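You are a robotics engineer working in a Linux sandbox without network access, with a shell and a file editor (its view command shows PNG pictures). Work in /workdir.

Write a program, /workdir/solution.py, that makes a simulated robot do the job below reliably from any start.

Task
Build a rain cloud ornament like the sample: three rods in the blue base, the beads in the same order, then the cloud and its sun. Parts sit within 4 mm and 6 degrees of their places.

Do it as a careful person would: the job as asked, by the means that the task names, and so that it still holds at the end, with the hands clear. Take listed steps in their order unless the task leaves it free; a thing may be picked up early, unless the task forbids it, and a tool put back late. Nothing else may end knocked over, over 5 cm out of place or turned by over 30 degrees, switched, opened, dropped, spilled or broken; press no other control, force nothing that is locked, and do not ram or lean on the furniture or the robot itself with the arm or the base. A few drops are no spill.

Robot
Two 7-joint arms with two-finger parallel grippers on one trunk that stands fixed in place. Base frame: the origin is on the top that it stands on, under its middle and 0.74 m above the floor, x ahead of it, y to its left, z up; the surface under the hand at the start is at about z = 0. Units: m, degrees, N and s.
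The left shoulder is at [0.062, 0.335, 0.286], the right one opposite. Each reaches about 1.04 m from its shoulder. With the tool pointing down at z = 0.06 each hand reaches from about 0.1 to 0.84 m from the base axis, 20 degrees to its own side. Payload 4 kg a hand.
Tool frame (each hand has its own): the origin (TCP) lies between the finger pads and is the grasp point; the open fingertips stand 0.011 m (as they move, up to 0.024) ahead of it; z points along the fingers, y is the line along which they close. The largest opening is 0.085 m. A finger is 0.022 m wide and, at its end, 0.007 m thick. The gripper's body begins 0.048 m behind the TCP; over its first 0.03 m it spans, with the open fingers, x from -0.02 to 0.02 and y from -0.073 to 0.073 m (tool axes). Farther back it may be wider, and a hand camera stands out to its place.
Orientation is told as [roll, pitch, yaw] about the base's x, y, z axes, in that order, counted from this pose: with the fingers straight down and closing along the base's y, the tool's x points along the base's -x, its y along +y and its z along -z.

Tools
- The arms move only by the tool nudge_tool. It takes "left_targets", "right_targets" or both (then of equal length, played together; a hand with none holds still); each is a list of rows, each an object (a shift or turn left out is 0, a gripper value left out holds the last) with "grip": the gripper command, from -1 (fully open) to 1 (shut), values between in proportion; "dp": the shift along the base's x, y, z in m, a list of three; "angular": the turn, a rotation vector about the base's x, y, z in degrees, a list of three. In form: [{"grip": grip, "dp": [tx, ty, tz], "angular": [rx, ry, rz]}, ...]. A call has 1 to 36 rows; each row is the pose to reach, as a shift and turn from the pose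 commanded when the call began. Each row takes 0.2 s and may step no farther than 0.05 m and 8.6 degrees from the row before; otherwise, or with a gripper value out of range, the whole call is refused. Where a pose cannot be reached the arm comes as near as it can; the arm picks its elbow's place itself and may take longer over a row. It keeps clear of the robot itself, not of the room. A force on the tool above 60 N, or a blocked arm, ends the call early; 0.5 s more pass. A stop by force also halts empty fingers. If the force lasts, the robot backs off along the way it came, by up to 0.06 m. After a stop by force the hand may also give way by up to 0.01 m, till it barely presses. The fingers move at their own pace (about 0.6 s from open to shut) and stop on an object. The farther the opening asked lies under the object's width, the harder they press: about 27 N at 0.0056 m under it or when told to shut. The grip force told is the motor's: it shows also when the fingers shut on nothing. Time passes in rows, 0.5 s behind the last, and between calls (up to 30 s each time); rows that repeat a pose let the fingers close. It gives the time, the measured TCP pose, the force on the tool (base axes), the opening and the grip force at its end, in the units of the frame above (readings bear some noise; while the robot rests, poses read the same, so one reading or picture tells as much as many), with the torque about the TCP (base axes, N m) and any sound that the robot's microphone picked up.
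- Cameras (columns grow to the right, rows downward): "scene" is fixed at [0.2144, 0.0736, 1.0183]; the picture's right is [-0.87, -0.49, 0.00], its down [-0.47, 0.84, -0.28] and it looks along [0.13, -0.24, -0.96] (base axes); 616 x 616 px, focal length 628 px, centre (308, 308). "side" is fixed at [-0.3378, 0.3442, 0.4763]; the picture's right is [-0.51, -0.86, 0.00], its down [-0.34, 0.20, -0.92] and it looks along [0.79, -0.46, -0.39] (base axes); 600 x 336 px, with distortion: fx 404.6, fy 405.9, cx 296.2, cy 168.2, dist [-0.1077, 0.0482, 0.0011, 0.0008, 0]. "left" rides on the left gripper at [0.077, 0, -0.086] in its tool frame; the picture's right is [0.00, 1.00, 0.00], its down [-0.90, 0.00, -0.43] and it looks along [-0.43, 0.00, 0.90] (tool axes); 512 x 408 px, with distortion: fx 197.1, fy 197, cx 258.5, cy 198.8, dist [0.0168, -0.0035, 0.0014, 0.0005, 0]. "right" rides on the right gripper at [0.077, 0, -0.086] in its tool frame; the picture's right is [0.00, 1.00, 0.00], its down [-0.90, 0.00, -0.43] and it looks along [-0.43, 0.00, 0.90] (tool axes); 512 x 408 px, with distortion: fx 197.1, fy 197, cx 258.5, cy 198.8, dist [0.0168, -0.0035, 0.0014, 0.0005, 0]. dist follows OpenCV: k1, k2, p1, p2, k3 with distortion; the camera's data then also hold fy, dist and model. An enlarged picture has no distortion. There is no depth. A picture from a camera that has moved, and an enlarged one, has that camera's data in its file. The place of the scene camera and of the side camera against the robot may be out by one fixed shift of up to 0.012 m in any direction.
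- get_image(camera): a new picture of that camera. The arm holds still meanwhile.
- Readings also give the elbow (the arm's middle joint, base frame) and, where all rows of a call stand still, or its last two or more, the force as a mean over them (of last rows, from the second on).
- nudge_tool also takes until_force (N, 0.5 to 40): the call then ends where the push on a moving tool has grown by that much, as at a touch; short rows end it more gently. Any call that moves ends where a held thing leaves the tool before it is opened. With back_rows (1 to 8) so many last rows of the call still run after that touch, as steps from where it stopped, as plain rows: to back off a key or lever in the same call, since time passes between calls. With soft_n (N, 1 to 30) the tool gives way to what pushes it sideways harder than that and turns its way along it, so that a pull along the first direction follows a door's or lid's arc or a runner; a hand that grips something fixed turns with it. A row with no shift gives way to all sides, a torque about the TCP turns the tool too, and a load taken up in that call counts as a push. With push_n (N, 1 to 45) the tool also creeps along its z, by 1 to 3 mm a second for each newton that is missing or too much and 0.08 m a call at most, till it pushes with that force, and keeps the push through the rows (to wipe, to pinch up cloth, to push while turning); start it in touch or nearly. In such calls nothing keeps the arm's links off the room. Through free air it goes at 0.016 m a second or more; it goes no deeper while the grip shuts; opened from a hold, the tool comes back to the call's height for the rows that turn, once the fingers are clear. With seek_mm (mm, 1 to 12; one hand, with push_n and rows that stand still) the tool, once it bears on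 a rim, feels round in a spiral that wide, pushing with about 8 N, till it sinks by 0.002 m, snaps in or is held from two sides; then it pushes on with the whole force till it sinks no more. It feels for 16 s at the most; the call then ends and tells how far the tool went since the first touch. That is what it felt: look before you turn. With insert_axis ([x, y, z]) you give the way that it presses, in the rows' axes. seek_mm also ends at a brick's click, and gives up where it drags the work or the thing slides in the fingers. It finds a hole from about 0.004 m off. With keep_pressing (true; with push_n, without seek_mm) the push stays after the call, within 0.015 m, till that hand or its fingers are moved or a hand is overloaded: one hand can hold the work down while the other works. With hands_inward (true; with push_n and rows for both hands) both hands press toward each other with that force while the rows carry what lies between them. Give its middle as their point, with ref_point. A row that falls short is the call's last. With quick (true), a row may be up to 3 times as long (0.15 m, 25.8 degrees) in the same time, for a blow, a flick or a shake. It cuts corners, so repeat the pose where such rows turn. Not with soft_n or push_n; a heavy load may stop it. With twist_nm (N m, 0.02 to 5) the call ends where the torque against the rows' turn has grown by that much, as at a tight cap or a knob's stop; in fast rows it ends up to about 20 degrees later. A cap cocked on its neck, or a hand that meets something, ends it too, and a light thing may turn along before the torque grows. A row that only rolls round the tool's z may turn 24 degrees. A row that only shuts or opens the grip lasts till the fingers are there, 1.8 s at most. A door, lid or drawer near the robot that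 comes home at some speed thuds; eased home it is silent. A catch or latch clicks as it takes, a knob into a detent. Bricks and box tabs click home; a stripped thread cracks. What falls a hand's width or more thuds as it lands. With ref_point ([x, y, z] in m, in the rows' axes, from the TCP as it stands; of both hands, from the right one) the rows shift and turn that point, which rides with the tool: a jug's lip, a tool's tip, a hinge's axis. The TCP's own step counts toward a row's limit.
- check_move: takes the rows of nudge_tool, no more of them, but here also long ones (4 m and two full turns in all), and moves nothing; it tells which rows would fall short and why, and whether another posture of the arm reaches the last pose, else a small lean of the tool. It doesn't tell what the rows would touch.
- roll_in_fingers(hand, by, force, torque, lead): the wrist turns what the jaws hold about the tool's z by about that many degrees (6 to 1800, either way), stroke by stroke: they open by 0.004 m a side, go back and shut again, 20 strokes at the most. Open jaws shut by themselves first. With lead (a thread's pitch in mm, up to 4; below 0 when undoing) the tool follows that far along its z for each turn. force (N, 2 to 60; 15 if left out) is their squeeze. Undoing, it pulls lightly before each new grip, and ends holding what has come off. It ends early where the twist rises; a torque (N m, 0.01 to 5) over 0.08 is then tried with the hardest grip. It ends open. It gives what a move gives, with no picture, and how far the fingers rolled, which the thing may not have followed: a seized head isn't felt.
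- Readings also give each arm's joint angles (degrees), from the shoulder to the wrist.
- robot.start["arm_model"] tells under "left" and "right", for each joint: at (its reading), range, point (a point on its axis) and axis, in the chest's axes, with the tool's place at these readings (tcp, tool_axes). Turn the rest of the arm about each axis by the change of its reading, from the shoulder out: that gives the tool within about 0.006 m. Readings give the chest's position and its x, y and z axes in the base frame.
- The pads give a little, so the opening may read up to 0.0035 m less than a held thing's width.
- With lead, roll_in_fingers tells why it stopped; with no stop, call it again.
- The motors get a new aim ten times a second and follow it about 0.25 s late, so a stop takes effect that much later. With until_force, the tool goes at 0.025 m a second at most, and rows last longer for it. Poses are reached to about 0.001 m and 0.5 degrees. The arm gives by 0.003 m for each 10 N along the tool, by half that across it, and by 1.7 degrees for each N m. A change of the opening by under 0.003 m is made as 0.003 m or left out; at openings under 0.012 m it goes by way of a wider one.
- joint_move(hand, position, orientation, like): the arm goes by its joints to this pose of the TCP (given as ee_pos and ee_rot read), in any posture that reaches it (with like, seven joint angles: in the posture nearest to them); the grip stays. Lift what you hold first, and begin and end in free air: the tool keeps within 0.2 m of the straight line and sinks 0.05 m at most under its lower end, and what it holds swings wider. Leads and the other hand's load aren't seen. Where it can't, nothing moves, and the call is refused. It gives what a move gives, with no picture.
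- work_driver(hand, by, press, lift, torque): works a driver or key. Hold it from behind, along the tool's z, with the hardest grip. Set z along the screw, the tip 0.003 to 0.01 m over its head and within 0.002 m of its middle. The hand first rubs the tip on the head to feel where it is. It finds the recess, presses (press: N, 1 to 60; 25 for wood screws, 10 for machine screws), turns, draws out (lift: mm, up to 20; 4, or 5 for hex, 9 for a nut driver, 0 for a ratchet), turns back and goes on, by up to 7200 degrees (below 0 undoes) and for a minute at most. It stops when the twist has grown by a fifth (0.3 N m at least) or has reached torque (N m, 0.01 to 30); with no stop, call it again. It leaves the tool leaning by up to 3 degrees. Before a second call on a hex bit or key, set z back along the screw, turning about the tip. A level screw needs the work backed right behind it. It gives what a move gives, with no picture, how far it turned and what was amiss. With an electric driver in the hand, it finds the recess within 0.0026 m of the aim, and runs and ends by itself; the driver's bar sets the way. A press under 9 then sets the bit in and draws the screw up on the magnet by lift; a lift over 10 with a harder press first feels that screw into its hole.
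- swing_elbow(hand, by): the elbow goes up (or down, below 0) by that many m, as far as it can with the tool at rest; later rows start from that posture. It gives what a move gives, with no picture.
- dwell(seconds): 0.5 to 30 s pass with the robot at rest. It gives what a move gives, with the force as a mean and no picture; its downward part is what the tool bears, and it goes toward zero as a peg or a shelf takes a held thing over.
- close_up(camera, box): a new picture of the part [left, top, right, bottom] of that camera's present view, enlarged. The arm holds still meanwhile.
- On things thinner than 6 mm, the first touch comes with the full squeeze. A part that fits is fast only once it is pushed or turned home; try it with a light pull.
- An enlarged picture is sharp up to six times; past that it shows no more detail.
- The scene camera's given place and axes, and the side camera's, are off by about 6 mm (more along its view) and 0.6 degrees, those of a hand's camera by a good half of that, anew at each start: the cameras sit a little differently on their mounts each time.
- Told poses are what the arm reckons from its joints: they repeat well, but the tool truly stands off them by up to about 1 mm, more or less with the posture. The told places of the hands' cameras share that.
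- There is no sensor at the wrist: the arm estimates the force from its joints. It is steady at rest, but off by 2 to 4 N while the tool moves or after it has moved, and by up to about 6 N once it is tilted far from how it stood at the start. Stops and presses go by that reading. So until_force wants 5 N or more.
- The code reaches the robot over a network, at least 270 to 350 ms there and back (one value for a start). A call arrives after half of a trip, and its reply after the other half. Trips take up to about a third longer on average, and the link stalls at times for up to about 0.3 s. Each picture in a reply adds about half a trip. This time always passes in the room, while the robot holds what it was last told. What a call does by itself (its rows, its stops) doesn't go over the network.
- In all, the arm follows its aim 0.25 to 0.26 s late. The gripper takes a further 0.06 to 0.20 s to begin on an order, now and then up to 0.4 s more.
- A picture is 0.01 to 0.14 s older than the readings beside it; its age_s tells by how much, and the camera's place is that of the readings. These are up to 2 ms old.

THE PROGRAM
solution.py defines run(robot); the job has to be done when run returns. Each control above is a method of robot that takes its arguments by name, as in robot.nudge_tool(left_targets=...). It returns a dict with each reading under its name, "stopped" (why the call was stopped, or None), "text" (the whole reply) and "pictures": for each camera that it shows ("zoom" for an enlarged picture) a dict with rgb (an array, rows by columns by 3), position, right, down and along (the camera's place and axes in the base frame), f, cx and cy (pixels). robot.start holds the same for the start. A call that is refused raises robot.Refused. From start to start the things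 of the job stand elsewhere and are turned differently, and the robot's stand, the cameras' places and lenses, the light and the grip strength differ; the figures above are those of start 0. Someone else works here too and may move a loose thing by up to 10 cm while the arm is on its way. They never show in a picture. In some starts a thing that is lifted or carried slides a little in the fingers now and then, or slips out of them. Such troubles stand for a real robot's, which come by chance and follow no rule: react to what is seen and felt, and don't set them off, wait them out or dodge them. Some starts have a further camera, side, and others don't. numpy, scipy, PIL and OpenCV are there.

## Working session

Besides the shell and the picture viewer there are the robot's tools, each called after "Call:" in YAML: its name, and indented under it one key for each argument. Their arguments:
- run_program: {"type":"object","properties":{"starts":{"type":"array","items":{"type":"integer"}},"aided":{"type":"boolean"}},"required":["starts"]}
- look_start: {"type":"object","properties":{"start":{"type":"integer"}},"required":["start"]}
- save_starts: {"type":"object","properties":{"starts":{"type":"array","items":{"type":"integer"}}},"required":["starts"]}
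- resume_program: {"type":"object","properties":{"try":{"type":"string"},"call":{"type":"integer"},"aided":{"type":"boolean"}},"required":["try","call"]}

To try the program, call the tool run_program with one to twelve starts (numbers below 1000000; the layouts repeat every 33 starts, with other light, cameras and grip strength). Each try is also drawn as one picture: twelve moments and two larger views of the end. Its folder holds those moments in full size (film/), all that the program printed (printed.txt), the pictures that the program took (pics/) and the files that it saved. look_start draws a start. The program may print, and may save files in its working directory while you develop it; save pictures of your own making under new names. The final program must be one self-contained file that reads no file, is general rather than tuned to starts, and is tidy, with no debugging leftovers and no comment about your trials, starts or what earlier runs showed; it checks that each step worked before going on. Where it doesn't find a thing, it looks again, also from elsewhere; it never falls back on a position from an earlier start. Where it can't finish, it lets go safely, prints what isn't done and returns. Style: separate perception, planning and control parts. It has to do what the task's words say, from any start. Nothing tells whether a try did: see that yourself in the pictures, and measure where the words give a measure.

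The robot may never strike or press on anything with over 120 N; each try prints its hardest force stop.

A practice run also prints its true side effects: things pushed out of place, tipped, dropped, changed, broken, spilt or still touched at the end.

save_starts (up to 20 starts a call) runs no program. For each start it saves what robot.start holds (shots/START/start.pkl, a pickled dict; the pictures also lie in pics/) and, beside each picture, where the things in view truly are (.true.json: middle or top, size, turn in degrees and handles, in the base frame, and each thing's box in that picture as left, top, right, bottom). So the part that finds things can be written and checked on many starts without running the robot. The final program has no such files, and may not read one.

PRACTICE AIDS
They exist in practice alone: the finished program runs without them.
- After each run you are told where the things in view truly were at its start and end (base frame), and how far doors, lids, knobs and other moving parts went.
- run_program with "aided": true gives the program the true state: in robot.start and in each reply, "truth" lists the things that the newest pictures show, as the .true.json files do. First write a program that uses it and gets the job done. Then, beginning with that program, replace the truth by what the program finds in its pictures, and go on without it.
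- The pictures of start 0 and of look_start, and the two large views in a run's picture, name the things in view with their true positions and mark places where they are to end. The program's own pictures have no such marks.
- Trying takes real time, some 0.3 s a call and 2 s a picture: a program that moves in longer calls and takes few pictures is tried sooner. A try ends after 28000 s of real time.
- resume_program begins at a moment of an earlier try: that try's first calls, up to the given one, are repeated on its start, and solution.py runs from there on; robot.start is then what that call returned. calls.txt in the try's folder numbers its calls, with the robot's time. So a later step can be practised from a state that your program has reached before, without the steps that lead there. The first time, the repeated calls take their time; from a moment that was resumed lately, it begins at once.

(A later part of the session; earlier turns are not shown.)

```bash
cd /workdir; mkdir -p dev view; cat > dev/mont.py <<'E'
import pickle,cv2,numpy as np,sys
def mont(ims,n):
    h=max(i.shape[0] for i in ims); w=max(i.shape[1] for i in ims)
    r=(len(ims)+n-1)//n
    o=np.zeros((r*h,n*w,3),np.uint8)
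    for k,i in enumerate(ims):
        o[k//n*h:k//n*h+i.shape[0],k%n*w:k%n*w+i.shape[1]]=i
    return o
if __name__=='__main__':
  for g in range(0,33,9):
    ims=[]
    for s in range(g,min(33,g+9)):
        im=pickle.load(open(f'shots/{s}/start.pkl','rb'))['pictures']['scene']['rgb'][:,:,::-1].copy()
        cv2.putText(im,str(s),(5,25),0,1,(0,255,255),2); ims.append(im)
    cv2.imwrite(f'view/sc{g}.png',mont(ims,3))
E
python3 dev/mont.py
python3 -c "
import json,pickle,glob
for s in range(33):
    st=pickle.load(open(f'shots/{s}/start.pkl','rb'))
    T={}
    for f in glob.glob(f'shots/{s}/pics/*.true.json'):
        for t in json.load(open(f))['things']: T[(t['name'],tuple(t['centre']))]=t
    print(s,st['left_ee_pos'],st['right_ee_pos'],st['chest position'],st['pictures']['scene']['position'],st['pictures']['scene']['f'],st['pictures']['left']['f'],st['pictures']['left']['rgb'].shape, len(T))
    for k,t in sorted(T.items()):
        if 'bead' not in k[0]: print('    ',t['name'],t['centre'],t['size'],t['yaw'],t['tilt'])
    print('    beads',[t['centre'][:2] for k,t in T.items() if 'bead' in k[0]], set((tuple(t['size']),t['centre'][2],t['tilt']) for k,t in T.items() if 'bead' in k[0]))
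"
```

```text
0 [0.5416, 0.0428, 0.3059] [0.4904, -0.4132, 0.2982] [-0.0, 0.0, 0.2859] [0.2144 0.0736 1.0183] 628.5 197.1 (408, 512, 3) 16
     brass rod [0.368, -0.421, 0.076] [0.006, 0.006, 0.132] -108.0 0
     brass rod [0.382, -0.378, 0.076] [0.006, 0.006, 0.132] -108.0 0
     brass rod [0.396, -0.335, 0.076] [0.006, 0.006, 0.132] -108.0 0
     ornament base [0.492, -0.104, 0.015] [0.15, 0.072, 0.03] 179.0 0
     plywood cloud [0.343, -0.24, 0.029] [0.145, 0.015, 0.058] -5.0 0
     plywood sun [0.319, -0.426, 0.039] [0.038, 0.006, 0.058] -108.0 0
     sample ornament [0.537, -0.408, 0.121] [0.18, 0.1, 0.241] -82.0 0
    beads [[0.311, 0.224], [0.472, 0.114], [0.331, -0.09], [0.334, -0.139], [0.337, -0.034], [0.472, -0.021], [0.245, 0.197], [0.189, -0.23], [0.441, 0.066]] {((0.025, 0.025, 0.027), 0.014, 0)}
1 [0.5421, 0.0369, 0.3201] [0.4424, -0.3166, 0.2624] [0.0, 0.0001, 0.2856] [-0.0217 -0.1637  0.9613] 578.1 197.1 (408, 512, 3) 16
     brass rod [0.527, -0.28, 0.076] [0.006, 0.006, 0.132] -68.0 0
     brass rod [0.544, -0.322, 0.076] [0.006, 0.006, 0.132] -68.0 0
     brass rod [0.561, -0.364, 0.076] [0.006, 0.006, 0.132] -68.0 0
     ornament base [0.391, -0.145, 0.015] [0.15, 0.072, 0.03] -36.0 0
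     plywood cloud [0.616, -0.201, 0.029] [0.145, 0.015, 0.058] -79.0 0
     plywood sun [0.527, -0.399, 0.039] [0.038, 0.006, 0.058] -68.0 0
     rod holder [0.502, -0.35, 0.02] [0.17, 0.13, 0.04] -68.0 0
    beads [[0.245, -0.187], [0.353, -0.025], [0.27, -0.057], [0.184, 0.048], [0.431, -0.07], [0.332, 0.018], [0.18, 0.195], [0.303, -0.24], [0.067, 0.07]] {((0.025, 0.025, 0.027), 0.026, 0), ((0.025, 0.025, 0.027), 0.01, 110), ((0.025, 0.025, 0.027), 0.014, 0)}
2 [0.4496, 0.0988, 0.3217] [0.4676, -0.2771, 0.3346] [0.0001, -0.0, 0.2858] [ 0.0452 -0.16    0.9909] 606.0 197.1 (408, 512, 3) 16
     brass rod [0.243, -0.37, 0.076] [0.006, 0.006, 0.132] -98.0 0
     brass rod [0.249, -0.325, 0.076] [0.006, 0.006, 0.132] -98.0 0
     brass rod [0.255, -0.28, 0.076] [0.006, 0.006, 0.132] -98.0 0
     ornament base [0.232, -0.126, 0.015] [0.15, 0.072, 0.03] 131.0 0
     plywood cloud [0.375, -0.273, 0.029] [0.145, 0.015, 0.058] 61.0 0
     plywood sun [0.196, -0.383, 0.039] [0.038, 0.006, 0.058] -98.0 0
     sample ornament [0.578, -0.121, 0.121] [0.18, 0.1, 0.241] -72.0 0
    beads [[0.418, 0.103], [0.302, -0.009], [0.12, 0.188], [0.428, 0.039], [0.354, -0.082], [0.417, -0.14], [0.422, -0.055], [0.425, 0.173], [0.335, 0.251]] {((0.025, 0.025, 0.027), 0.01, 110), ((0.025, 0.025, 0.027), 0.014, 0)}
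3 [0.4288, 0.4576, 0.3231] [0.3764, 0.005, 0.3473] [-0.0001, -0.0001, 0.2859] [0.0634 0.082  1.0302] 556.7 197.1 (408, 512, 3) 16
     brass rod [0.219, -0.008, 0.076] [0.006, 0.006, 0.132] -61.0 0
     brass rod [0.241, -0.047, 0.076] [0.006, 0.006, 0.132] -61.0 0
     brass rod [0.263, -0.087, 0.076] [0.006, 0.006, 0.132] -61.0 0
     ornament base [0.191, 0.15, 0.015] [0.15, 0.072, 0.03] 3.0 0
     plywood cloud [0.447, -0.152, 0.029] [0.145, 0.015, 0.058] 89.0 0
     plywood sun [0.233, -0.126, 0.039] [0.038, 0.006, 0.058] -61.0 0
    beads [[0.391, 0.209], [0.274, 0.332], [0.421, 0.298], [0.4, 0.438], [0.294, 0.476], [0.339, 0.46], [0.176, 0.412], [0.413, 0.166], [0.222, 0.475], [0.292, 0.325]] {((0.15, 0.15, 0.02), 0.01, 0), ((0.025, 0.025, 0.027), 0.026, 0), ((0.025, 0.025, 0.027), 0.014, 0)}
4 [0.3761, 0.0202, 0.2519] [0.493, -0.4365, 0.2841] [0.0002, -0.0, 0.2857] [0.5288 0.0815 1.059 ] 590.9 197.1 (408, 512, 3) 16
     brass rod [0.451, -0.279, 0.076] [0.006, 0.006, 0.132] -89.0 0
     brass rod [0.452, -0.324, 0.076] [0.006, 0.006, 0.132] -89.0 0
     brass rod [0.453, -0.369, 0.076] [0.006, 0.006, 0.132] -89.0 0
     ornament base [0.469, -0.174, 0.015] [0.15, 0.072, 0.03] -174.0 0
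     plywood cloud [0.154, -0.197, 0.029] [0.145, 0.015, 0.058] -100.0 0
     plywood sun [0.409, -0.39, 0.039] [0.038, 0.006, 0.058] -89.0 0
     sample ornament [0.629, -0.388, 0.121] [0.18, 0.1, 0.241] -55.0 0
    beads [[0.169, 0.178], [0.335, -0.031], [0.237, 0.216], [0.47, -0.095], [0.346, 0.221], [0.323, -0.181], [0.295, -0.251], [0.447, 0.017], [0.438, 0.077]] {((0.025, 0.025, 0.027), 0.01, 110), ((0.025, 0.025, 0.027), 0.014, 0)}
5 [0.4426, 0.1251, 0.2577] [0.4112, -0.2062, 0.3384] [0.0, 0.0, 0.2859] [ 0.1403 -0.1211  1.0555] 602.5 197.1 (408, 512, 3) 16
     brass rod [0.357, -0.45, 0.076] [0.006, 0.006, 0.132] -101.0 0
     brass rod [0.365, -0.406, 0.076] [0.006, 0.006, 0.132] -101.0 0
     brass rod [0.374, -0.362, 0.076] [0.006, 0.006, 0.132] -101.0 0
     ornament base [0.439, -0.171, 0.015] [0.15, 0.072, 0.03] -161.0 0
     plywood cloud [0.244, -0.28, 0.029] [0.145, 0.015, 0.058] -174.0 0
     plywood sun [0.309, -0.461, 0.039] [0.038, 0.006, 0.058] -101.0 0
    beads [[0.388, -0.035], [0.467, 0.079], [0.313, 0.222], [0.271, -0.171], [0.2, -0.223], [0.23, 0.147], [0.442, 0.157], [0.285, -0.227], [0.405, 0.206], [0.335, 0.09]] {((0.15, 0.15, 0.02), 0.01, 0), ((0.025, 0.025, 0.027), 0.014, 0)}
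6 [0.4149, 0.1964, 0.3535] [0.4839, -0.2479, 0.2769] [-0.0001, -0.0001, 0.2858] [ 0.3392 -0.0408  1.0358] 624.5 197.1 (408, 512, 3) 16
     brass rod [0.411, -0.174, 0.076] [0.006, 0.006, 0.132] -34.0 0
     brass rod [0.448, -0.2, 0.076] [0.006, 0.006, 0.132] -34.0 0
     brass rod [0.485, -0.225, 0.076] [0.006, 0.006, 0.132] -34.0 0
     ornament base [0.364, 0.104, 0.015] [0.15, 0.072, 0.03] 164.0 0
     plywood cloud [0.294, -0.379, 0.029] [0.145, 0.015, 0.058] -47.0 0
     plywood sun [0.476, -0.273, 0.039] [0.038, 0.006, 0.058] -34.0 0
     rod holder [0.428, -0.247, 0.02] [0.17, 0.13, 0.04] -34.0 0
    beads [[-0.051, 0.066], [0.192, 0.145], [0.064, 0.185], [0.319, -0.06], [-0.028, 0.109], [0.164, -0.018], [0.425, -0.077], [0.177, 0.069], [0.218, -0.157]] {((0.025, 0.025, 0.027), 0.026, 0), ((0.025, 0.025, 0.027), 0.014, 0)}
7 [0.375, 0.0303, 0.2726] [0.3902, -0.3776, 0.3084] [0.0001, -0.0001, 0.2858] [ 0.0489 -0.0811  1.0277] 596.1 197.1 (408, 512, 3) 16
     brass rod [0.326, -0.445, 0.076] [0.006, 0.006, 0.132] -98.0 0
     brass rod [0.332, -0.4, 0.076] [0.006, 0.006, 0.132] -98.0 0
     brass rod [0.338, -0.355, 0.076] [0.006, 0.006, 0.132] -98.0 0
     ornament base [0.276, -0.212, 0.015] [0.15, 0.072, 0.03] 155.0 0
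     plywood cloud [0.432, -0.283, 0.029] [0.145, 0.015, 0.058] 62.0 0
     plywood sun [0.279, -0.458, 0.039] [0.038, 0.006, 0.058] -98.0 0
     rod holder [0.281, -0.403, 0.02] [0.17, 0.13, 0.04] -98.0 0
    beads [[0.201, 0.182], [0.417, -0.011], [0.278, 0.226], [0.445, 0.178], [0.346, 0.204], [0.366, -0.072], [0.456, -0.176], [0.133, 0.0], [0.447, 0.11]] {((0.025, 0.025, 0.027), 0.026, 0), ((0.025, 0.025, 0.027), 0.014, 0)}
8 [0.4413, 0.129, 0.2684] [0.434, -0.3273, 0.3373] [-0.0, -0.0001, 0.2859] [-0.1141 -0.1465  1.0234] 692.8 197.1 (408, 512, 3) 16
     brass rod [0.345, -0.288, 0.076] [0.006, 0.006, 0.132] -86.0 0
     brass rod [0.348, -0.333, 0.076] [0.006, 0.006, 0.132] -86.0 0
     brass rod [0.352, -0.378, 0.076] [0.006, 0.006, 0.132] -86.0 0
     ornament base [0.312, -0.082, 0.015] [0.15, 0.072, 0.03] -93.0 0
     plywood cloud [0.465, -0.122, 0.029] [0.145, 0.015, 0.058] 34.0 0
     plywood sun [0.308, -0.401, 0.039] [0.038, 0.006, 0.058] -86.0 0
     sample ornament [0.551, -0.355, 0.121] [0.18, 0.1, 0.241] -70.0 0
    beads [[0.219, -0.058], [0.415, -0.011], [0.42, 0.102], [0.346, 0.142], [0.227, -0.172], [0.402, 0.177], [0.307, 0.277], [0.254, 0.163], [0.199, -0.111]] {((0.025, 0.025, 0.027), 0.026, 0), ((0.025, 0.025, 0.027), 0.014, 0)}
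9 [0.4334, 0.1532, 0.2773] [0.4787, -0.2586, 0.3144] [-0.0, -0.0001, 0.2857] [0.196  0.0307 1.0688] 667.1 197.1 (408, 512, 3) 16
     brass rod [0.4, -0.315, 0.076] [0.006, 0.006, 0.132] -89.0 0
     brass rod [0.401, -0.36, 0.076] [0.006, 0.006, 0.132] -89.0 0
     brass rod [0.402, -0.405, 0.076] [0.006, 0.006, 0.132] -89.0 0
     ornament base [0.385, -0.062, 0.015] [0.15, 0.072, 0.03] -176.0 0
     plywood cloud [0.234, -0.229, 0.029] [0.145, 0.015, 0.058] 105.0 0
     plywood sun [0.358, -0.426, 0.039] [0.038, 0.006, 0.058] -89.0 0
    beads [[0.43, 0.136], [0.291, 0.138], [0.245, 0.194], [0.434, 0.084], [0.257, -0.109], [0.38, 0.208], [0.465, -0.185], [0.299, -0.205], [0.403, -0.159], [0.324, 0.082]] {((0.15, 0.15, 0.02), 0.01, 0), ((0.025, 0.025, 0.027), 0.026, 0), ((0.025, 0.025, 0.027), 0.01, 110), ((0.025, 0.025, 0.027), 0.014, 0)}
10 [0.5403, -0.0586, 0.3297] [0.469, -0.5969, 0.2603] [0.0, -0.0001, 0.2858] [ 0.3026 -0.154   1.0745] 677.5 197.1 (408, 512, 3) 16
     brass rod [0.253, -0.488, 0.076] [0.006, 0.006, 0.132] -91.0 0
     brass rod [0.254, -0.443, 0.076] [0.006, 0.006, 0.132] -91.0 0
     brass rod [0.254, -0.398, 0.076] [0.006, 0.006, 0.132] -91.0 0
     ornament base [0.375, -0.362, 0.015] [0.15, 0.072, 0.03] -115.0 0
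     plywood cloud [0.156, -0.271, 0.029] [0.145, 0.015, 0.058] -108.0 0
     plywood sun [0.208, -0.507, 0.039] [0.038, 0.006, 0.058] -91.0 0
     sample ornament [0.523, -0.384, 0.121] [0.18, 0.1, 0.241] -84.0 0
    beads [[0.2, -0.138], [0.377, -0.006], [0.172, 0.057], [0.325, -0.086], [0.136, -0.16], [0.338, -0.176], [0.26, 0.159], [0.378, -0.097], [0.201, 0.137]] {((0.025, 0.025, 0.027), 0.026, 0), ((0.025, 0.025, 0.027), 0.026, 1), ((0.025, 0.025, 0.027), 0.014, 0)}
11 [0.4525, -0.0814, 0.3505] [0.3815, -0.4742, 0.3121] [0.0002, 0.0, 0.2858] [-0.0564 -0.0265  1.0472] 583.8 197.1 (408, 512, 3) 16
     brass rod [0.31, -0.465, 0.076] [0.006, 0.006, 0.132] -109.0 0
     brass rod [0.324, -0.422, 0.076] [0.006, 0.006, 0.132] -109.0 0
     brass rod [0.339, -0.38, 0.076] [0.006, 0.006, 0.132] -109.0 0
     ornament base [0.328, -0.14, 0.015] [0.15, 0.072, 0.03] 111.0 0
     plywood cloud [0.145, -0.455, 0.029] [0.145, 0.015, 0.058] 81.0 0
     plywood sun [0.261, -0.469, 0.039] [0.038, 0.006, 0.058] -109.0 0
     rod holder [0.274, -0.416, 0.02] [0.17, 0.13, 0.04] -109.0 0
    beads [[0.224, -0.037], [0.197, 0.209], [0.15, 0.133], [0.115, -0.213], [0.282, 0.147], [0.054, 0.176], [0.251, -0.255], [0.147, -0.162], [0.046, -0.221]] {((0.025, 0.025, 0.027), 0.026, 0), ((0.025, 0.025, 0.027), 0.014, 0)}
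12 [0.3694, -0.0704, 0.3561] [0.3939, -0.596, 0.3231] [0.0001, 0.0001, 0.2859] [-0.089  -0.1464  1.3894] 846.2 197.1 (408, 512, 3) 16
     brass rod [0.318, -0.451, 0.076] [0.006, 0.006, 0.132] -119.0 0
     brass rod [0.34, -0.412, 0.076] [0.006, 0.006, 0.132] -119.0 0
     brass rod [0.361, -0.373, 0.076] [0.006, 0.006, 0.132] -119.0 0
     ornament base [0.229, -0.226, 0.015] [0.15, 0.072, 0.03] 8.0 0
     plywood cloud [0.47, -0.377, 0.029] [0.145, 0.015, 0.058] -31.0 0
     plywood sun [0.269, -0.447, 0.039] [0.038, 0.006, 0.058] -119.0 0
     rod holder [0.291, -0.397, 0.02] [0.17, 0.13, 0.04] -119.0 0
    beads [[0.38, -0.115], [0.471, 0.184], [0.238, 0.094], [0.272, -0.104], [0.417, -0.032], [0.371, -0.002], [0.459, 0.059], [0.206, -0.14], [0.348, -0.253]] {((0.025, 0.025, 0.027), 0.026, 0), ((0.025, 0.025, 0.027), 0.014, 0)}
13 [0.5393, -0.0662, 0.3133] [0.5091, -0.5005, 0.2717] [-0.0, 0.0003, 0.2857] [ 0.0703 -0.0795  1.0828] 659.7 197.1 (408, 512, 3) 16
     brass rod [0.459, -0.391, 0.076] [0.006, 0.006, 0.132] -117.0 0
     brass rod [0.48, -0.351, 0.076] [0.006, 0.006, 0.132] -117.0 0
     brass rod [0.5, -0.311, 0.076] [0.006, 0.006, 0.132] -117.0 0
     ornament base [0.149, -0.188, 0.015] [0.15, 0.072, 0.03] -5.0 0
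     plywood cloud [0.198, -0.356, 0.029] [0.145, 0.015, 0.058] -132.0 0
     plywood sun [0.41, -0.389, 0.039] [0.038, 0.006, 0.058] -117.0 0
     sample ornament [0.598, -0.384, 0.121] [0.18, 0.1, 0.241] -89.0 0
    beads [[0.436, -0.03], [0.479, 0.085], [0.323, 0.162], [0.316, -0.186], [0.447, -0.109], [0.252, -0.096], [0.325, -0.014], [0.376, 0.214], [0.474, -0.195]] {((0.025, 0.025, 0.027), 0.026, 0), ((0.025, 0.025, 0.027), 0.014, 0)}
14 [0.4263, 0.1729, 0.3092] [0.4357, -0.1478, 0.263] [0.0002, -0.0001, 0.2857] [ 0.0669 -0.0676  1.0441] 653.1 197.1 (408, 512, 3) 16
     brass rod [0.464, -0.227, 0.076] [0.006, 0.006, 0.132] -68.0 0
     brass rod [0.481, -0.269, 0.076] [0.006, 0.006, 0.132] -68.0 0
     brass rod [0.497, -0.31, 0.076] [0.006, 0.006, 0.132] -68.0 0
     ornament base [0.337, 0.22, 0.015] [0.15, 0.072, 0.03] 170.0 0
     plywood cloud [0.55, -0.148, 0.029] [0.145, 0.015, 0.058] -175.0 0
     plywood sun [0.463, -0.345, 0.039] [0.038, 0.006, 0.058] -68.0 0
     rod holder [0.438, -0.296, 0.02] [0.17, 0.13, 0.04] -68.0 0
    beads [[0.215, -0.137], [-0.024, 0.156], [0.189, 0.119], [0.366, 0.028], [0.236, 0.001], [0.298, -0.057], [0.406, -0.11], [0.181, -0.082], [0.264, -0.241]] {((0.025, 0.025, 0.027), 0.026, 0), ((0.025, 0.025, 0.027), 0.014, 0)}
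15 [0.4336, 0.1529, 0.3004] [0.4233, -0.1792, 0.3349] [0.0002, 0.0, 0.2858] [0.3269 0.0698 1.0299] 605.3 197.1 (408, 512, 3) 16
     brass rod [0.453, -0.163, 0.076] [0.006, 0.006, 0.132] -25.0 0
     brass rod [0.494, -0.183, 0.076] [0.006, 0.006, 0.132] -25.0 0
     brass rod [0.534, -0.202, 0.076] [0.006, 0.006, 0.132] -25.0 0
     ornament base [0.328, 0.024, 0.015] [0.15, 0.072, 0.03] 35.0 0
     plywood cloud [0.261, -0.171, 0.029] [0.145, 0.015, 0.058] 140.0 0
     plywood sun [0.533, -0.251, 0.039] [0.038, 0.006, 0.058] -25.0 0
     rod holder [0.481, -0.232, 0.02] [0.17, 0.13, 0.04] -25.0 0
    beads [[0.022, 0.146], [0.115, 0.202], [0.089, 0.085], [0.214, 0.034], [0.051, 0.221], [0.194, 0.166], [0.199, -0.048], [0.227, 0.131], [0.351, -0.162]] {((0.025, 0.025, 0.027), 0.026, 1), ((0.025, 0.025, 0.027), 0.01, 110), ((0.025, 0.025, 0.027), 0.014, 0)}
16 [0.4422, 0.1258, 0.2479] [0.531, -0.392, 0.2886] [0.0001, -0.0, 0.2858] [ 0.3261 -0.0144  1.002 ] 539.7 197.1 (408, 512, 3) 16
     brass rod [0.281, -0.415, 0.076] [0.006, 0.006, 0.132] -120.0 0
     brass rod [0.304, -0.376, 0.076] [0.006, 0.006, 0.132] -120.0 0
     brass rod [0.326, -0.337, 0.076] [0.006, 0.006, 0.132] -120.0 0
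     ornament base [0.419, -0.116, 0.015] [0.15, 0.072, 0.03] -25.0 0
     plywood cloud [0.462, -0.277, 0.029] [0.145, 0.015, 0.058] -111.0 0
     plywood sun [0.232, -0.41, 0.039] [0.038, 0.006, 0.058] -120.0 0
     sample ornament [0.617, -0.216, 0.121] [0.18, 0.1, 0.241] -63.0 0
    beads [[0.281, 0.21], [0.471, -0.012], [0.371, 0.218], [0.187, 0.024], [0.211, -0.196], [0.233, 0.142], [0.22, 0.195], [0.313, -0.022], [0.246, -0.117]] {((0.025, 0.025, 0.027), 0.026, 0), ((0.025, 0.025, 0.027), 0.011, 97), ((0.025, 0.025, 0.027), 0.014, 0)}
17 [0.5417, 0.0427, 0.2809] [0.4848, -0.4585, 0.2491] [-0.0002, 0.0, 0.2857] [0.1356 0.0426 0.9998] 603.9 197.1 (408, 512, 3) 16
     brass rod [0.463, -0.27, 0.076] [0.006, 0.006, 0.132] -67.0 0
     brass rod [0.481, -0.312, 0.076] [0.006, 0.006, 0.132] -67.0 0
     brass rod [0.498, -0.353, 0.076] [0.006, 0.006, 0.132] -67.0 0
     ornament base [0.366, -0.154, 0.015] [0.15, 0.072, 0.03] 62.0 0
     plywood cloud [0.576, -0.233, 0.029] [0.145, 0.015, 0.058] 9.0 0
     plywood sun [0.465, -0.389, 0.039] [0.038, 0.006, 0.058] -67.0 0
     rod holder [0.439, -0.34, 0.02] [0.17, 0.13, 0.04] -67.0 0
    beads [[0.208, 0.147], [0.084, 0.069], [0.251, 0.078], [0.091, 0.006], [0.264, 0.128], [0.188, 0.027], [0.234, -0.071], [0.092, 0.13], [0.246, -0.26]] {((0.025, 0.025, 0.027), 0.026, 0), ((0.025, 0.025, 0.027), 0.01, 110), ((0.025, 0.025, 0.027), 0.014, 0)}
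18 [0.376, -0.0133, 0.3533] [0.4966, -0.419, 0.2968] [-0.0, -0.0, 0.2859] [ 0.0536 -0.0086  1.0574] 647.9 197.1 (408, 512, 3) 16
     brass rod [0.549, -0.213, 0.076] [0.006, 0.006, 0.132] -51.0 0
     brass rod [0.578, -0.248, 0.076] [0.006, 0.006, 0.132] -51.0 0
     brass rod [0.606, -0.282, 0.076] [0.006, 0.006, 0.132] -51.0 0
     ornament base [0.321, -0.237, 0.015] [0.15, 0.072, 0.03] 75.0 0
     plywood cloud [0.432, -0.105, 0.029] [0.145, 0.015, 0.058] 52.0 0
     plywood sun [0.584, -0.326, 0.039] [0.038, 0.006, 0.058] -51.0 0
     rod holder [0.546, -0.287, 0.02] [0.17, 0.13, 0.04] -51.0 0
    beads [[0.124, 0.127], [0.049, 0.069], [0.069, 0.117], [0.208, 0.164], [0.184, 0.015], [0.293, -0.117], [0.404, -0.063], [0.38, -0.02], [0.329, 0.018]] {((0.025, 0.025, 0.027), 0.014, 0)}
19 [0.5405, 0.0589, 0.2849] [0.4822, -0.3923, 0.2649] [-0.0001, -0.0, 0.2859] [0.1776 0.1815 0.9529] 593.0 197.1 (408, 512, 3) 16
     brass rod [0.286, -0.455, 0.076] [0.006, 0.006, 0.132] -122.0 0
     brass rod [0.31, -0.417, 0.076] [0.006, 0.006, 0.132] -122.0 0
     brass rod [0.334, -0.379, 0.076] [0.006, 0.006, 0.132] -122.0 0
     ornament base [0.359, -0.12, 0.015] [0.15, 0.072, 0.03] -92.0 0
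     plywood cloud [0.506, -0.131, 0.029] [0.145, 0.015, 0.058] -154.0 0
     plywood sun [0.238, -0.448, 0.039] [0.038, 0.006, 0.058] -122.0 0
     sample ornament [0.628, -0.298, 0.121] [0.18, 0.1, 0.241] -111.0 0
    beads [[0.393, 0.2], [0.43, 0.059], [0.183, -0.029], [0.195, 0.182], [0.24, -0.168], [0.455, 0.108], [0.276, -0.08], [0.289, 0.236], [0.456, -0.026]] {((0.025, 0.025, 0.027), 0.01, 110), ((0.025, 0.025, 0.027), 0.014, 0)}
20 [0.4372, 0.1425, 0.3104] [0.5024, -0.3537, 0.2797] [0.0, -0.0, 0.2859] [-0.3866  0.2183  0.7879] 716.6 197.1 (408, 512, 3) 16
     brass rod [0.417, -0.345, 0.076] [0.006, 0.006, 0.132] -107.0 0
     brass rod [0.43, -0.302, 0.076] [0.006, 0.006, 0.132] -107.0 0
     brass rod [0.444, -0.259, 0.076] [0.006, 0.006, 0.132] -107.0 0
     ornament base [0.312, -0.095, 0.015] [0.15, 0.072, 0.03] 105.0 0
     plywood cloud [0.171, -0.233, 0.029] [0.145, 0.015, 0.058] -95.0 0
     plywood sun [0.369, -0.351, 0.039] [0.038, 0.006, 0.058] -107.0 0
     sample ornament [0.611, -0.278, 0.121] [0.18, 0.1, 0.241] -60.0 0
    beads [[0.281, 0.217], [0.303, 0.302], [0.188, -0.028], [0.399, -0.127], [0.41, 0.287], [0.376, 0.336], [0.228, 0.309], [0.435, 0.006], [0.445, -0.072]] {((0.025, 0.025, 0.027), 0.026, 0), ((0.025, 0.025, 0.027), 0.014, 0)}
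21 [0.5436, -0.0069, 0.3506] [0.4043, -0.5435, 0.322] [-0.0, 0.0, 0.2858] [0.0834 0.0178 0.9957] 630.5 197.1 (408, 512, 3) 16
     brass rod [0.285, -0.299, 0.076] [0.006, 0.006, 0.132] -69.0 0
     brass rod [0.301, -0.341, 0.076] [0.006, 0.006, 0.132] -69.0 0
     brass rod [0.316, -0.383, 0.076] [0.006, 0.006, 0.132] -69.0 0
     ornament base [0.415, -0.189, 0.015] [0.15, 0.072, 0.03] -170.0 0
     plywood cloud [0.521, -0.382, 0.029] [0.145, 0.015, 0.058] 54.0 0
     plywood sun [0.281, -0.417, 0.039] [0.038, 0.006, 0.058] -69.0 0
     sample ornament [0.631, -0.153, 0.121] [0.18, 0.1, 0.241] -105.0 0
    beads [[0.309, -0.03], [0.446, 0.147], [0.289, -0.076], [0.265, -0.147], [0.411, -0.081], [0.197, -0.203], [0.451, -0.287], [0.361, 0.171], [0.361, -0.013]] {((0.025, 0.025, 0.027), 0.026, 0), ((0.025, 0.025, 0.027), 0.014, 0)}
22 [0.3742, -0.0363, 0.2522] [0.4362, -0.4686, 0.2827] [0.0, -0.0001, 0.2858] [-0.0262 -0.0571  1.0757] 600.2 197.1 (408, 512, 3) 16
     brass rod [0.306, -0.407, 0.076] [0.006, 0.006, 0.132] -89.0 0
     brass rod [0.306, -0.362, 0.076] [0.006, 0.006, 0.132] -89.0 0
     brass rod [0.307, -0.452, 0.076] [0.006, 0.006, 0.132] -89.0 0
     ornament base [0.187, -0.195, 0.015] [0.15, 0.072, 0.03] 137.0 0
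     plywood cloud [0.392, -0.582, 0.029] [0.145, 0.015, 0.058] 77.0 0
     plywood sun [0.263, -0.473, 0.039] [0.038, 0.006, 0.058] -89.0 0
     sample ornament [0.593, -0.377, 0.121] [0.18, 0.1, 0.241] -91.0 0
    beads [[0.403, -0.016], [0.252, 0.007], [0.166, 0.152], [0.282, -0.044], [0.379, 0.165], [0.328, -0.157], [0.349, -0.274], [0.419, -0.161], [0.352, -0.096]] {((0.025, 0.025, 0.027), 0.026, 1), ((0.025, 0.025, 0.027), 0.014, 0)}
23 [0.543, 0.0237, 0.2894] [0.4186, -0.4673, 0.3269] [-0.0, 0.0001, 0.2859] [0.0812 0.101  0.9976] 624.5 197.1 (408, 512, 3) 16
     brass rod [0.398, -0.411, 0.076] [0.006, 0.006, 0.132] -90.0 0
     brass rod [0.398, -0.366, 0.076] [0.006, 0.006, 0.132] -90.0 0
     brass rod [0.398, -0.321, 0.076] [0.006, 0.006, 0.132] -90.0 0
     ornament base [0.256, -0.176, 0.015] [0.15, 0.072, 0.03] 78.0 0
     plywood cloud [0.205, -0.472, 0.029] [0.145, 0.015, 0.058] -35.0 0
     plywood sun [0.353, -0.431, 0.039] [0.038, 0.006, 0.058] -90.0 0
     sample ornament [0.528, -0.414, 0.121] [0.18, 0.1, 0.241] -107.0 0
    beads [[0.283, 0.237], [0.482, 0.143], [0.458, 0.01], [0.389, -0.173], [0.229, 0.212], [0.419, -0.124], [0.413, 0.205], [0.34, 0.192], [0.335, -0.038]] {((0.025, 0.025, 0.027), 0.014, 0)}
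24 [0.4565, 0.0617, 0.2736] [0.3637, -0.281, 0.336] [0.0001, -0.0, 0.2857] [-0.0855 -0.0097  0.7935] 259.6 197.1 (408, 512, 3) 16
     brass rod [0.509, -0.25, 0.076] [0.006, 0.006, 0.132] -49.0 0
     brass rod [0.538, -0.284, 0.076] [0.006, 0.006, 0.132] -49.0 0
     brass rod [0.568, -0.318, 0.076] [0.006, 0.006, 0.132] -49.0 0
     ornament base [0.361, -0.087, 0.015] [0.15, 0.072, 0.03] 39.0 0
     plywood cloud [0.612, -0.402, 0.029] [0.145, 0.015, 0.058] -133.0 0
     plywood sun [0.547, -0.362, 0.039] [0.038, 0.006, 0.058] -49.0 0
     sample ornament [0.661, -0.043, 0.121] [0.18, 0.1, 0.241] -19.0 0
    beads [[0.259, 0.075], [0.129, 0.116], [0.19, 0.177], [0.252, -0.223], [0.339, -0.242], [0.236, -0.016], [0.432, -0.124], [0.411, -0.238], [0.34, -0.329]] {((0.025, 0.025, 0.027), 0.026, 0), ((0.025, 0.025, 0.027), 0.014, 0)}
25 [0.5386, 0.0712, 0.3055] [0.4572, -0.4747, 0.2762] [-0.0001, -0.0, 0.2859] [-0.0744  0.2445  1.3178] 743.6 197.1 (408, 512, 3) 16
     brass rod [0.263, -0.411, 0.076] [0.006, 0.006, 0.132] -105.0 0
     brass rod [0.275, -0.368, 0.076] [0.006, 0.006, 0.132] -105.0 0
     brass rod [0.287, -0.324, 0.076] [0.006, 0.006, 0.132] -105.0 0
     ornament base [0.334, -0.117, 0.015] [0.15, 0.072, 0.03] -61.0 0
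     plywood cloud [0.395, -0.325, 0.029] [0.145, 0.015, 0.058] -48.0 0
     plywood sun [0.214, -0.419, 0.039] [0.038, 0.006, 0.058] -105.0 0
     rod holder [0.224, -0.364, 0.02] [0.17, 0.13, 0.04] -105.0 0
    beads [[0.398, 0.259], [0.427, 0.188], [0.42, 0.006], [0.225, 0.28], [0.188, -0.087], [0.2, -0.155], [0.384, 0.179], [0.236, -0.103], [0.199, 0.219]] {((0.025, 0.025, 0.027), 0.014, 0)}
26 [0.542, 0.044, 0.2908] [0.4128, -0.3542, 0.2692] [0.0001, -0.0001, 0.2859] [0.1337 0.0832 1.0471] 586.5 197.1 (408, 512, 3) 16
     brass rod [0.244, -0.229, 0.076] [0.006, 0.006, 0.132] -85.0 0
     brass rod [0.248, -0.274, 0.076] [0.006, 0.006, 0.132] -85.0 0
     brass rod [0.252, -0.318, 0.076] [0.006, 0.006, 0.132] -85.0 0
     ornament base [0.385, -0.209, 0.015] [0.15, 0.072, 0.03] -169.0 0
     plywood cloud [0.46, -0.441, 0.029] [0.145, 0.015, 0.058] 84.0 0
     plywood sun [0.209, -0.342, 0.039] [0.038, 0.006, 0.058] -85.0 0
     sample ornament [0.632, -0.239, 0.121] [0.18, 0.1, 0.241] -101.0 0
    beads [[0.34, 0.214], [0.205, 0.166], [0.25, -0.07], [0.426, 0.012], [0.214, -0.118], [0.158, 0.017], [0.355, -0.087], [0.403, -0.065], [0.427, 0.224]] {((0.025, 0.025, 0.027), 0.026, 0), ((0.025, 0.025, 0.027), 0.014, 0)}
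27 [0.5428, 0.0237, 0.2862] [0.4114, -0.4734, 0.3373] [-0.0001, -0.0001, 0.2858] [-0.0624 -0.0109  1.0218] 646.8 197.1 (408, 512, 3) 16
     brass rod [0.408, -0.444, 0.076] [0.006, 0.006, 0.132] -90.0 0
     brass rod [0.408, -0.399, 0.076] [0.006, 0.006, 0.132] -90.0 0
     brass rod [0.408, -0.354, 0.076] [0.006, 0.006, 0.132] -90.0 0
     ornament base [0.368, -0.119, 0.015] [0.15, 0.072, 0.03] -123.0 0
     plywood cloud [0.2, -0.298, 0.029] [0.145, 0.015, 0.058] -137.0 0
     plywood sun [0.363, -0.463, 0.039] [0.038, 0.006, 0.058] -90.0 0
     sample ornament [0.56, -0.182, 0.121] [0.18, 0.1, 0.241] -116.0 0
    beads [[0.439, 0.204], [0.283, 0.179], [0.23, -0.104], [0.343, 0.212], [0.398, 0.155], [0.264, -0.156], [0.45, 0.066], [0.469, 0.004], [0.222, 0.16]] {((0.025, 0.025, 0.027), 0.026, 0), ((0.025, 0.025, 0.027), 0.014, 0)}
28 [0.3746, -0.034, 0.259] [0.4781, -0.4954, 0.3491] [0.0001, 0.0, 0.2858] [ 0.0725 -0.0189  1.1045] 562.8 197.1 (408, 512, 3) 16
     brass rod [0.279, -0.52, 0.076] [0.006, 0.006, 0.132] -118.0 0
     brass rod [0.301, -0.48, 0.076] [0.006, 0.006, 0.132] -118.0 0
     brass rod [0.322, -0.44, 0.076] [0.006, 0.006, 0.132] -118.0 0
     ornament base [0.295, -0.19, 0.015] [0.15, 0.072, 0.03] -90.0 0
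     plywood cloud [0.138, -0.15, 0.029] [0.145, 0.015, 0.058] -85.0 0
     plywood sun [0.23, -0.516, 0.039] [0.038, 0.006, 0.058] -118.0 0
    beads [[0.265, -0.024], [0.399, -0.182], [0.208, 0.174], [0.221, -0.136], [0.23, -0.197], [0.385, -0.027], [0.399, 0.133], [0.27, -0.083], [0.067, 0.108], [0.181, 0.043]] {((0.15, 0.15, 0.02), 0.01, 0), ((0.025, 0.025, 0.027), 0.014, 8), ((0.025, 0.025, 0.027), 0.011, 97), ((0.025, 0.025, 0.027), 0.014, 0)}
29 [0.4327, 0.1539, 0.3446] [0.422, -0.1817, 0.3181] [0.0001, 0.0, 0.2858] [ 0.046 -0.217  0.96 ] 619.3 197.1 (408, 512, 3) 16
     brass rod [0.47, -0.158, 0.076] [0.006, 0.006, 0.132] -40.0 0
     brass rod [0.504, -0.187, 0.076] [0.006, 0.006, 0.132] -40.0 0
     brass rod [0.538, -0.216, 0.076] [0.006, 0.006, 0.132] -40.0 0
     ornament base [0.321, -0.078, 0.015] [0.15, 0.072, 0.03] 79.0 0
     plywood cloud [0.201, -0.24, 0.029] [0.145, 0.015, 0.058] -98.0 0
     plywood sun [0.525, -0.263, 0.039] [0.038, 0.006, 0.058] -40.0 0
     rod holder [0.479, -0.231, 0.02] [0.17, 0.13, 0.04] -40.0 0
    beads [[0.062, 0.083], [0.172, -0.046], [0.077, 0.221], [0.041, 0.168], [0.262, 0.04], [0.202, 0.034], [0.146, 0.102], [-0.025, 0.086], [0.219, 0.172]] {((0.025, 0.025, 0.027), 0.026, 0), ((0.025, 0.025, 0.027), 0.014, 0)}
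30 [0.4235, 0.1783, 0.2777] [0.4689, -0.2749, 0.3052] [-0.0, -0.0001, 0.2856] [ 0.11   -0.2666  1.0439] 616.5 197.1 (408, 512, 3) 16
     brass rod [0.248, -0.331, 0.076] [0.006, 0.006, 0.132] -73.0 0
     brass rod [0.261, -0.374, 0.076] [0.006, 0.006, 0.132] -73.0 0
     brass rod [0.274, -0.417, 0.076] [0.006, 0.006, 0.132] -73.0 0
     ornament base [0.292, -0.141, 0.015] [0.15, 0.072, 0.03] -76.0 0
     plywood cloud [0.497, -0.176, 0.029] [0.145, 0.015, 0.058] 73.0 0
     plywood sun [0.237, -0.449, 0.039] [0.038, 0.006, 0.058] -73.0 0
     sample ornament [0.634, -0.38, 0.121] [0.18, 0.1, 0.241] -71.0 0
    beads [[0.378, -0.067], [0.355, 0.221], [0.382, 0.224], [0.435, -0.121], [0.39, -0.022], [0.315, 0.216], [0.473, -0.032], [0.47, 0.146], [0.457, 0.061]] {((0.025, 0.025, 0.027), 0.01, 110), ((0.025, 0.025, 0.027), 0.014, 0)}
31 [0.4436, 0.1187, 0.3365] [0.3748, -0.267, 0.3285] [0.0001, -0.0001, 0.2857] [0.4541 0.0768 0.9646] 621.1 197.1 (408, 512, 3) 16
     brass rod [0.501, -0.244, 0.076] [0.006, 0.006, 0.132] -44.0 0
     brass rod [0.534, -0.275, 0.076] [0.006, 0.006, 0.132] -44.0 0
     brass rod [0.566, -0.307, 0.076] [0.006, 0.006, 0.132] -44.0 0
     ornament base [0.378, -0.131, 0.015] [0.15, 0.072, 0.03] -31.0 0
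     plywood cloud [0.284, -0.352, 0.029] [0.145, 0.015, 0.058] 90.0 0
     plywood sun [0.549, -0.353, 0.039] [0.038, 0.006, 0.058] -44.0 0
     sample ornament [0.569, 0.032, 0.121] [0.18, 0.1, 0.241] -12.0 0
    beads [[0.124, -0.013], [0.264, 0.09], [0.116, 0.117], [0.245, -0.14], [0.253, -0.065], [0.159, 0.148], [0.511, -0.185], [0.312, 0.013], [0.189, 0.07]] {((0.025, 0.025, 0.027), 0.026, 0), ((0.025, 0.025, 0.027), 0.014, 0)}
32 [0.4188, 0.1897, 0.3162] [0.4352, -0.1477, 0.2955] [-0.0002, -0.0001, 0.2857] [ 0.074  -0.1083  0.9981] 652.2 197.1 (408, 512, 3) 16
     brass rod [0.307, -0.139, 0.076] [0.006, 0.006, 0.132] -34.0 0
     brass rod [0.344, -0.165, 0.076] [0.006, 0.006, 0.132] -34.0 0
     brass rod [0.381, -0.19, 0.076] [0.006, 0.006, 0.132] -34.0 0
     ornament base [0.275, 0.004, 0.015] [0.15, 0.072, 0.03] -162.0 0
     plywood cloud [0.467, -0.124, 0.029] [0.145, 0.015, 0.058] 7.0 0
     plywood sun [0.372, -0.238, 0.039] [0.038, 0.006, 0.058] -34.0 0
     sample ornament [0.494, 0.082, 0.121] [0.18, 0.1, 0.241] -56.0 0
    beads [[0.172, 0.158], [-0.027, 0.273], [0.032, 0.159], [-0.123, 0.147], [-0.074, 0.218], [0.105, 0.052], [-0.1, 0.224], [0.122, -0.028], [0.156, 0.105]] {((0.025, 0.025, 0.027), 0.026, 0), ((0.025, 0.025, 0.027), 0.01, 110), ((0.025, 0.025, 0.027), 0.014, 0)}
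```

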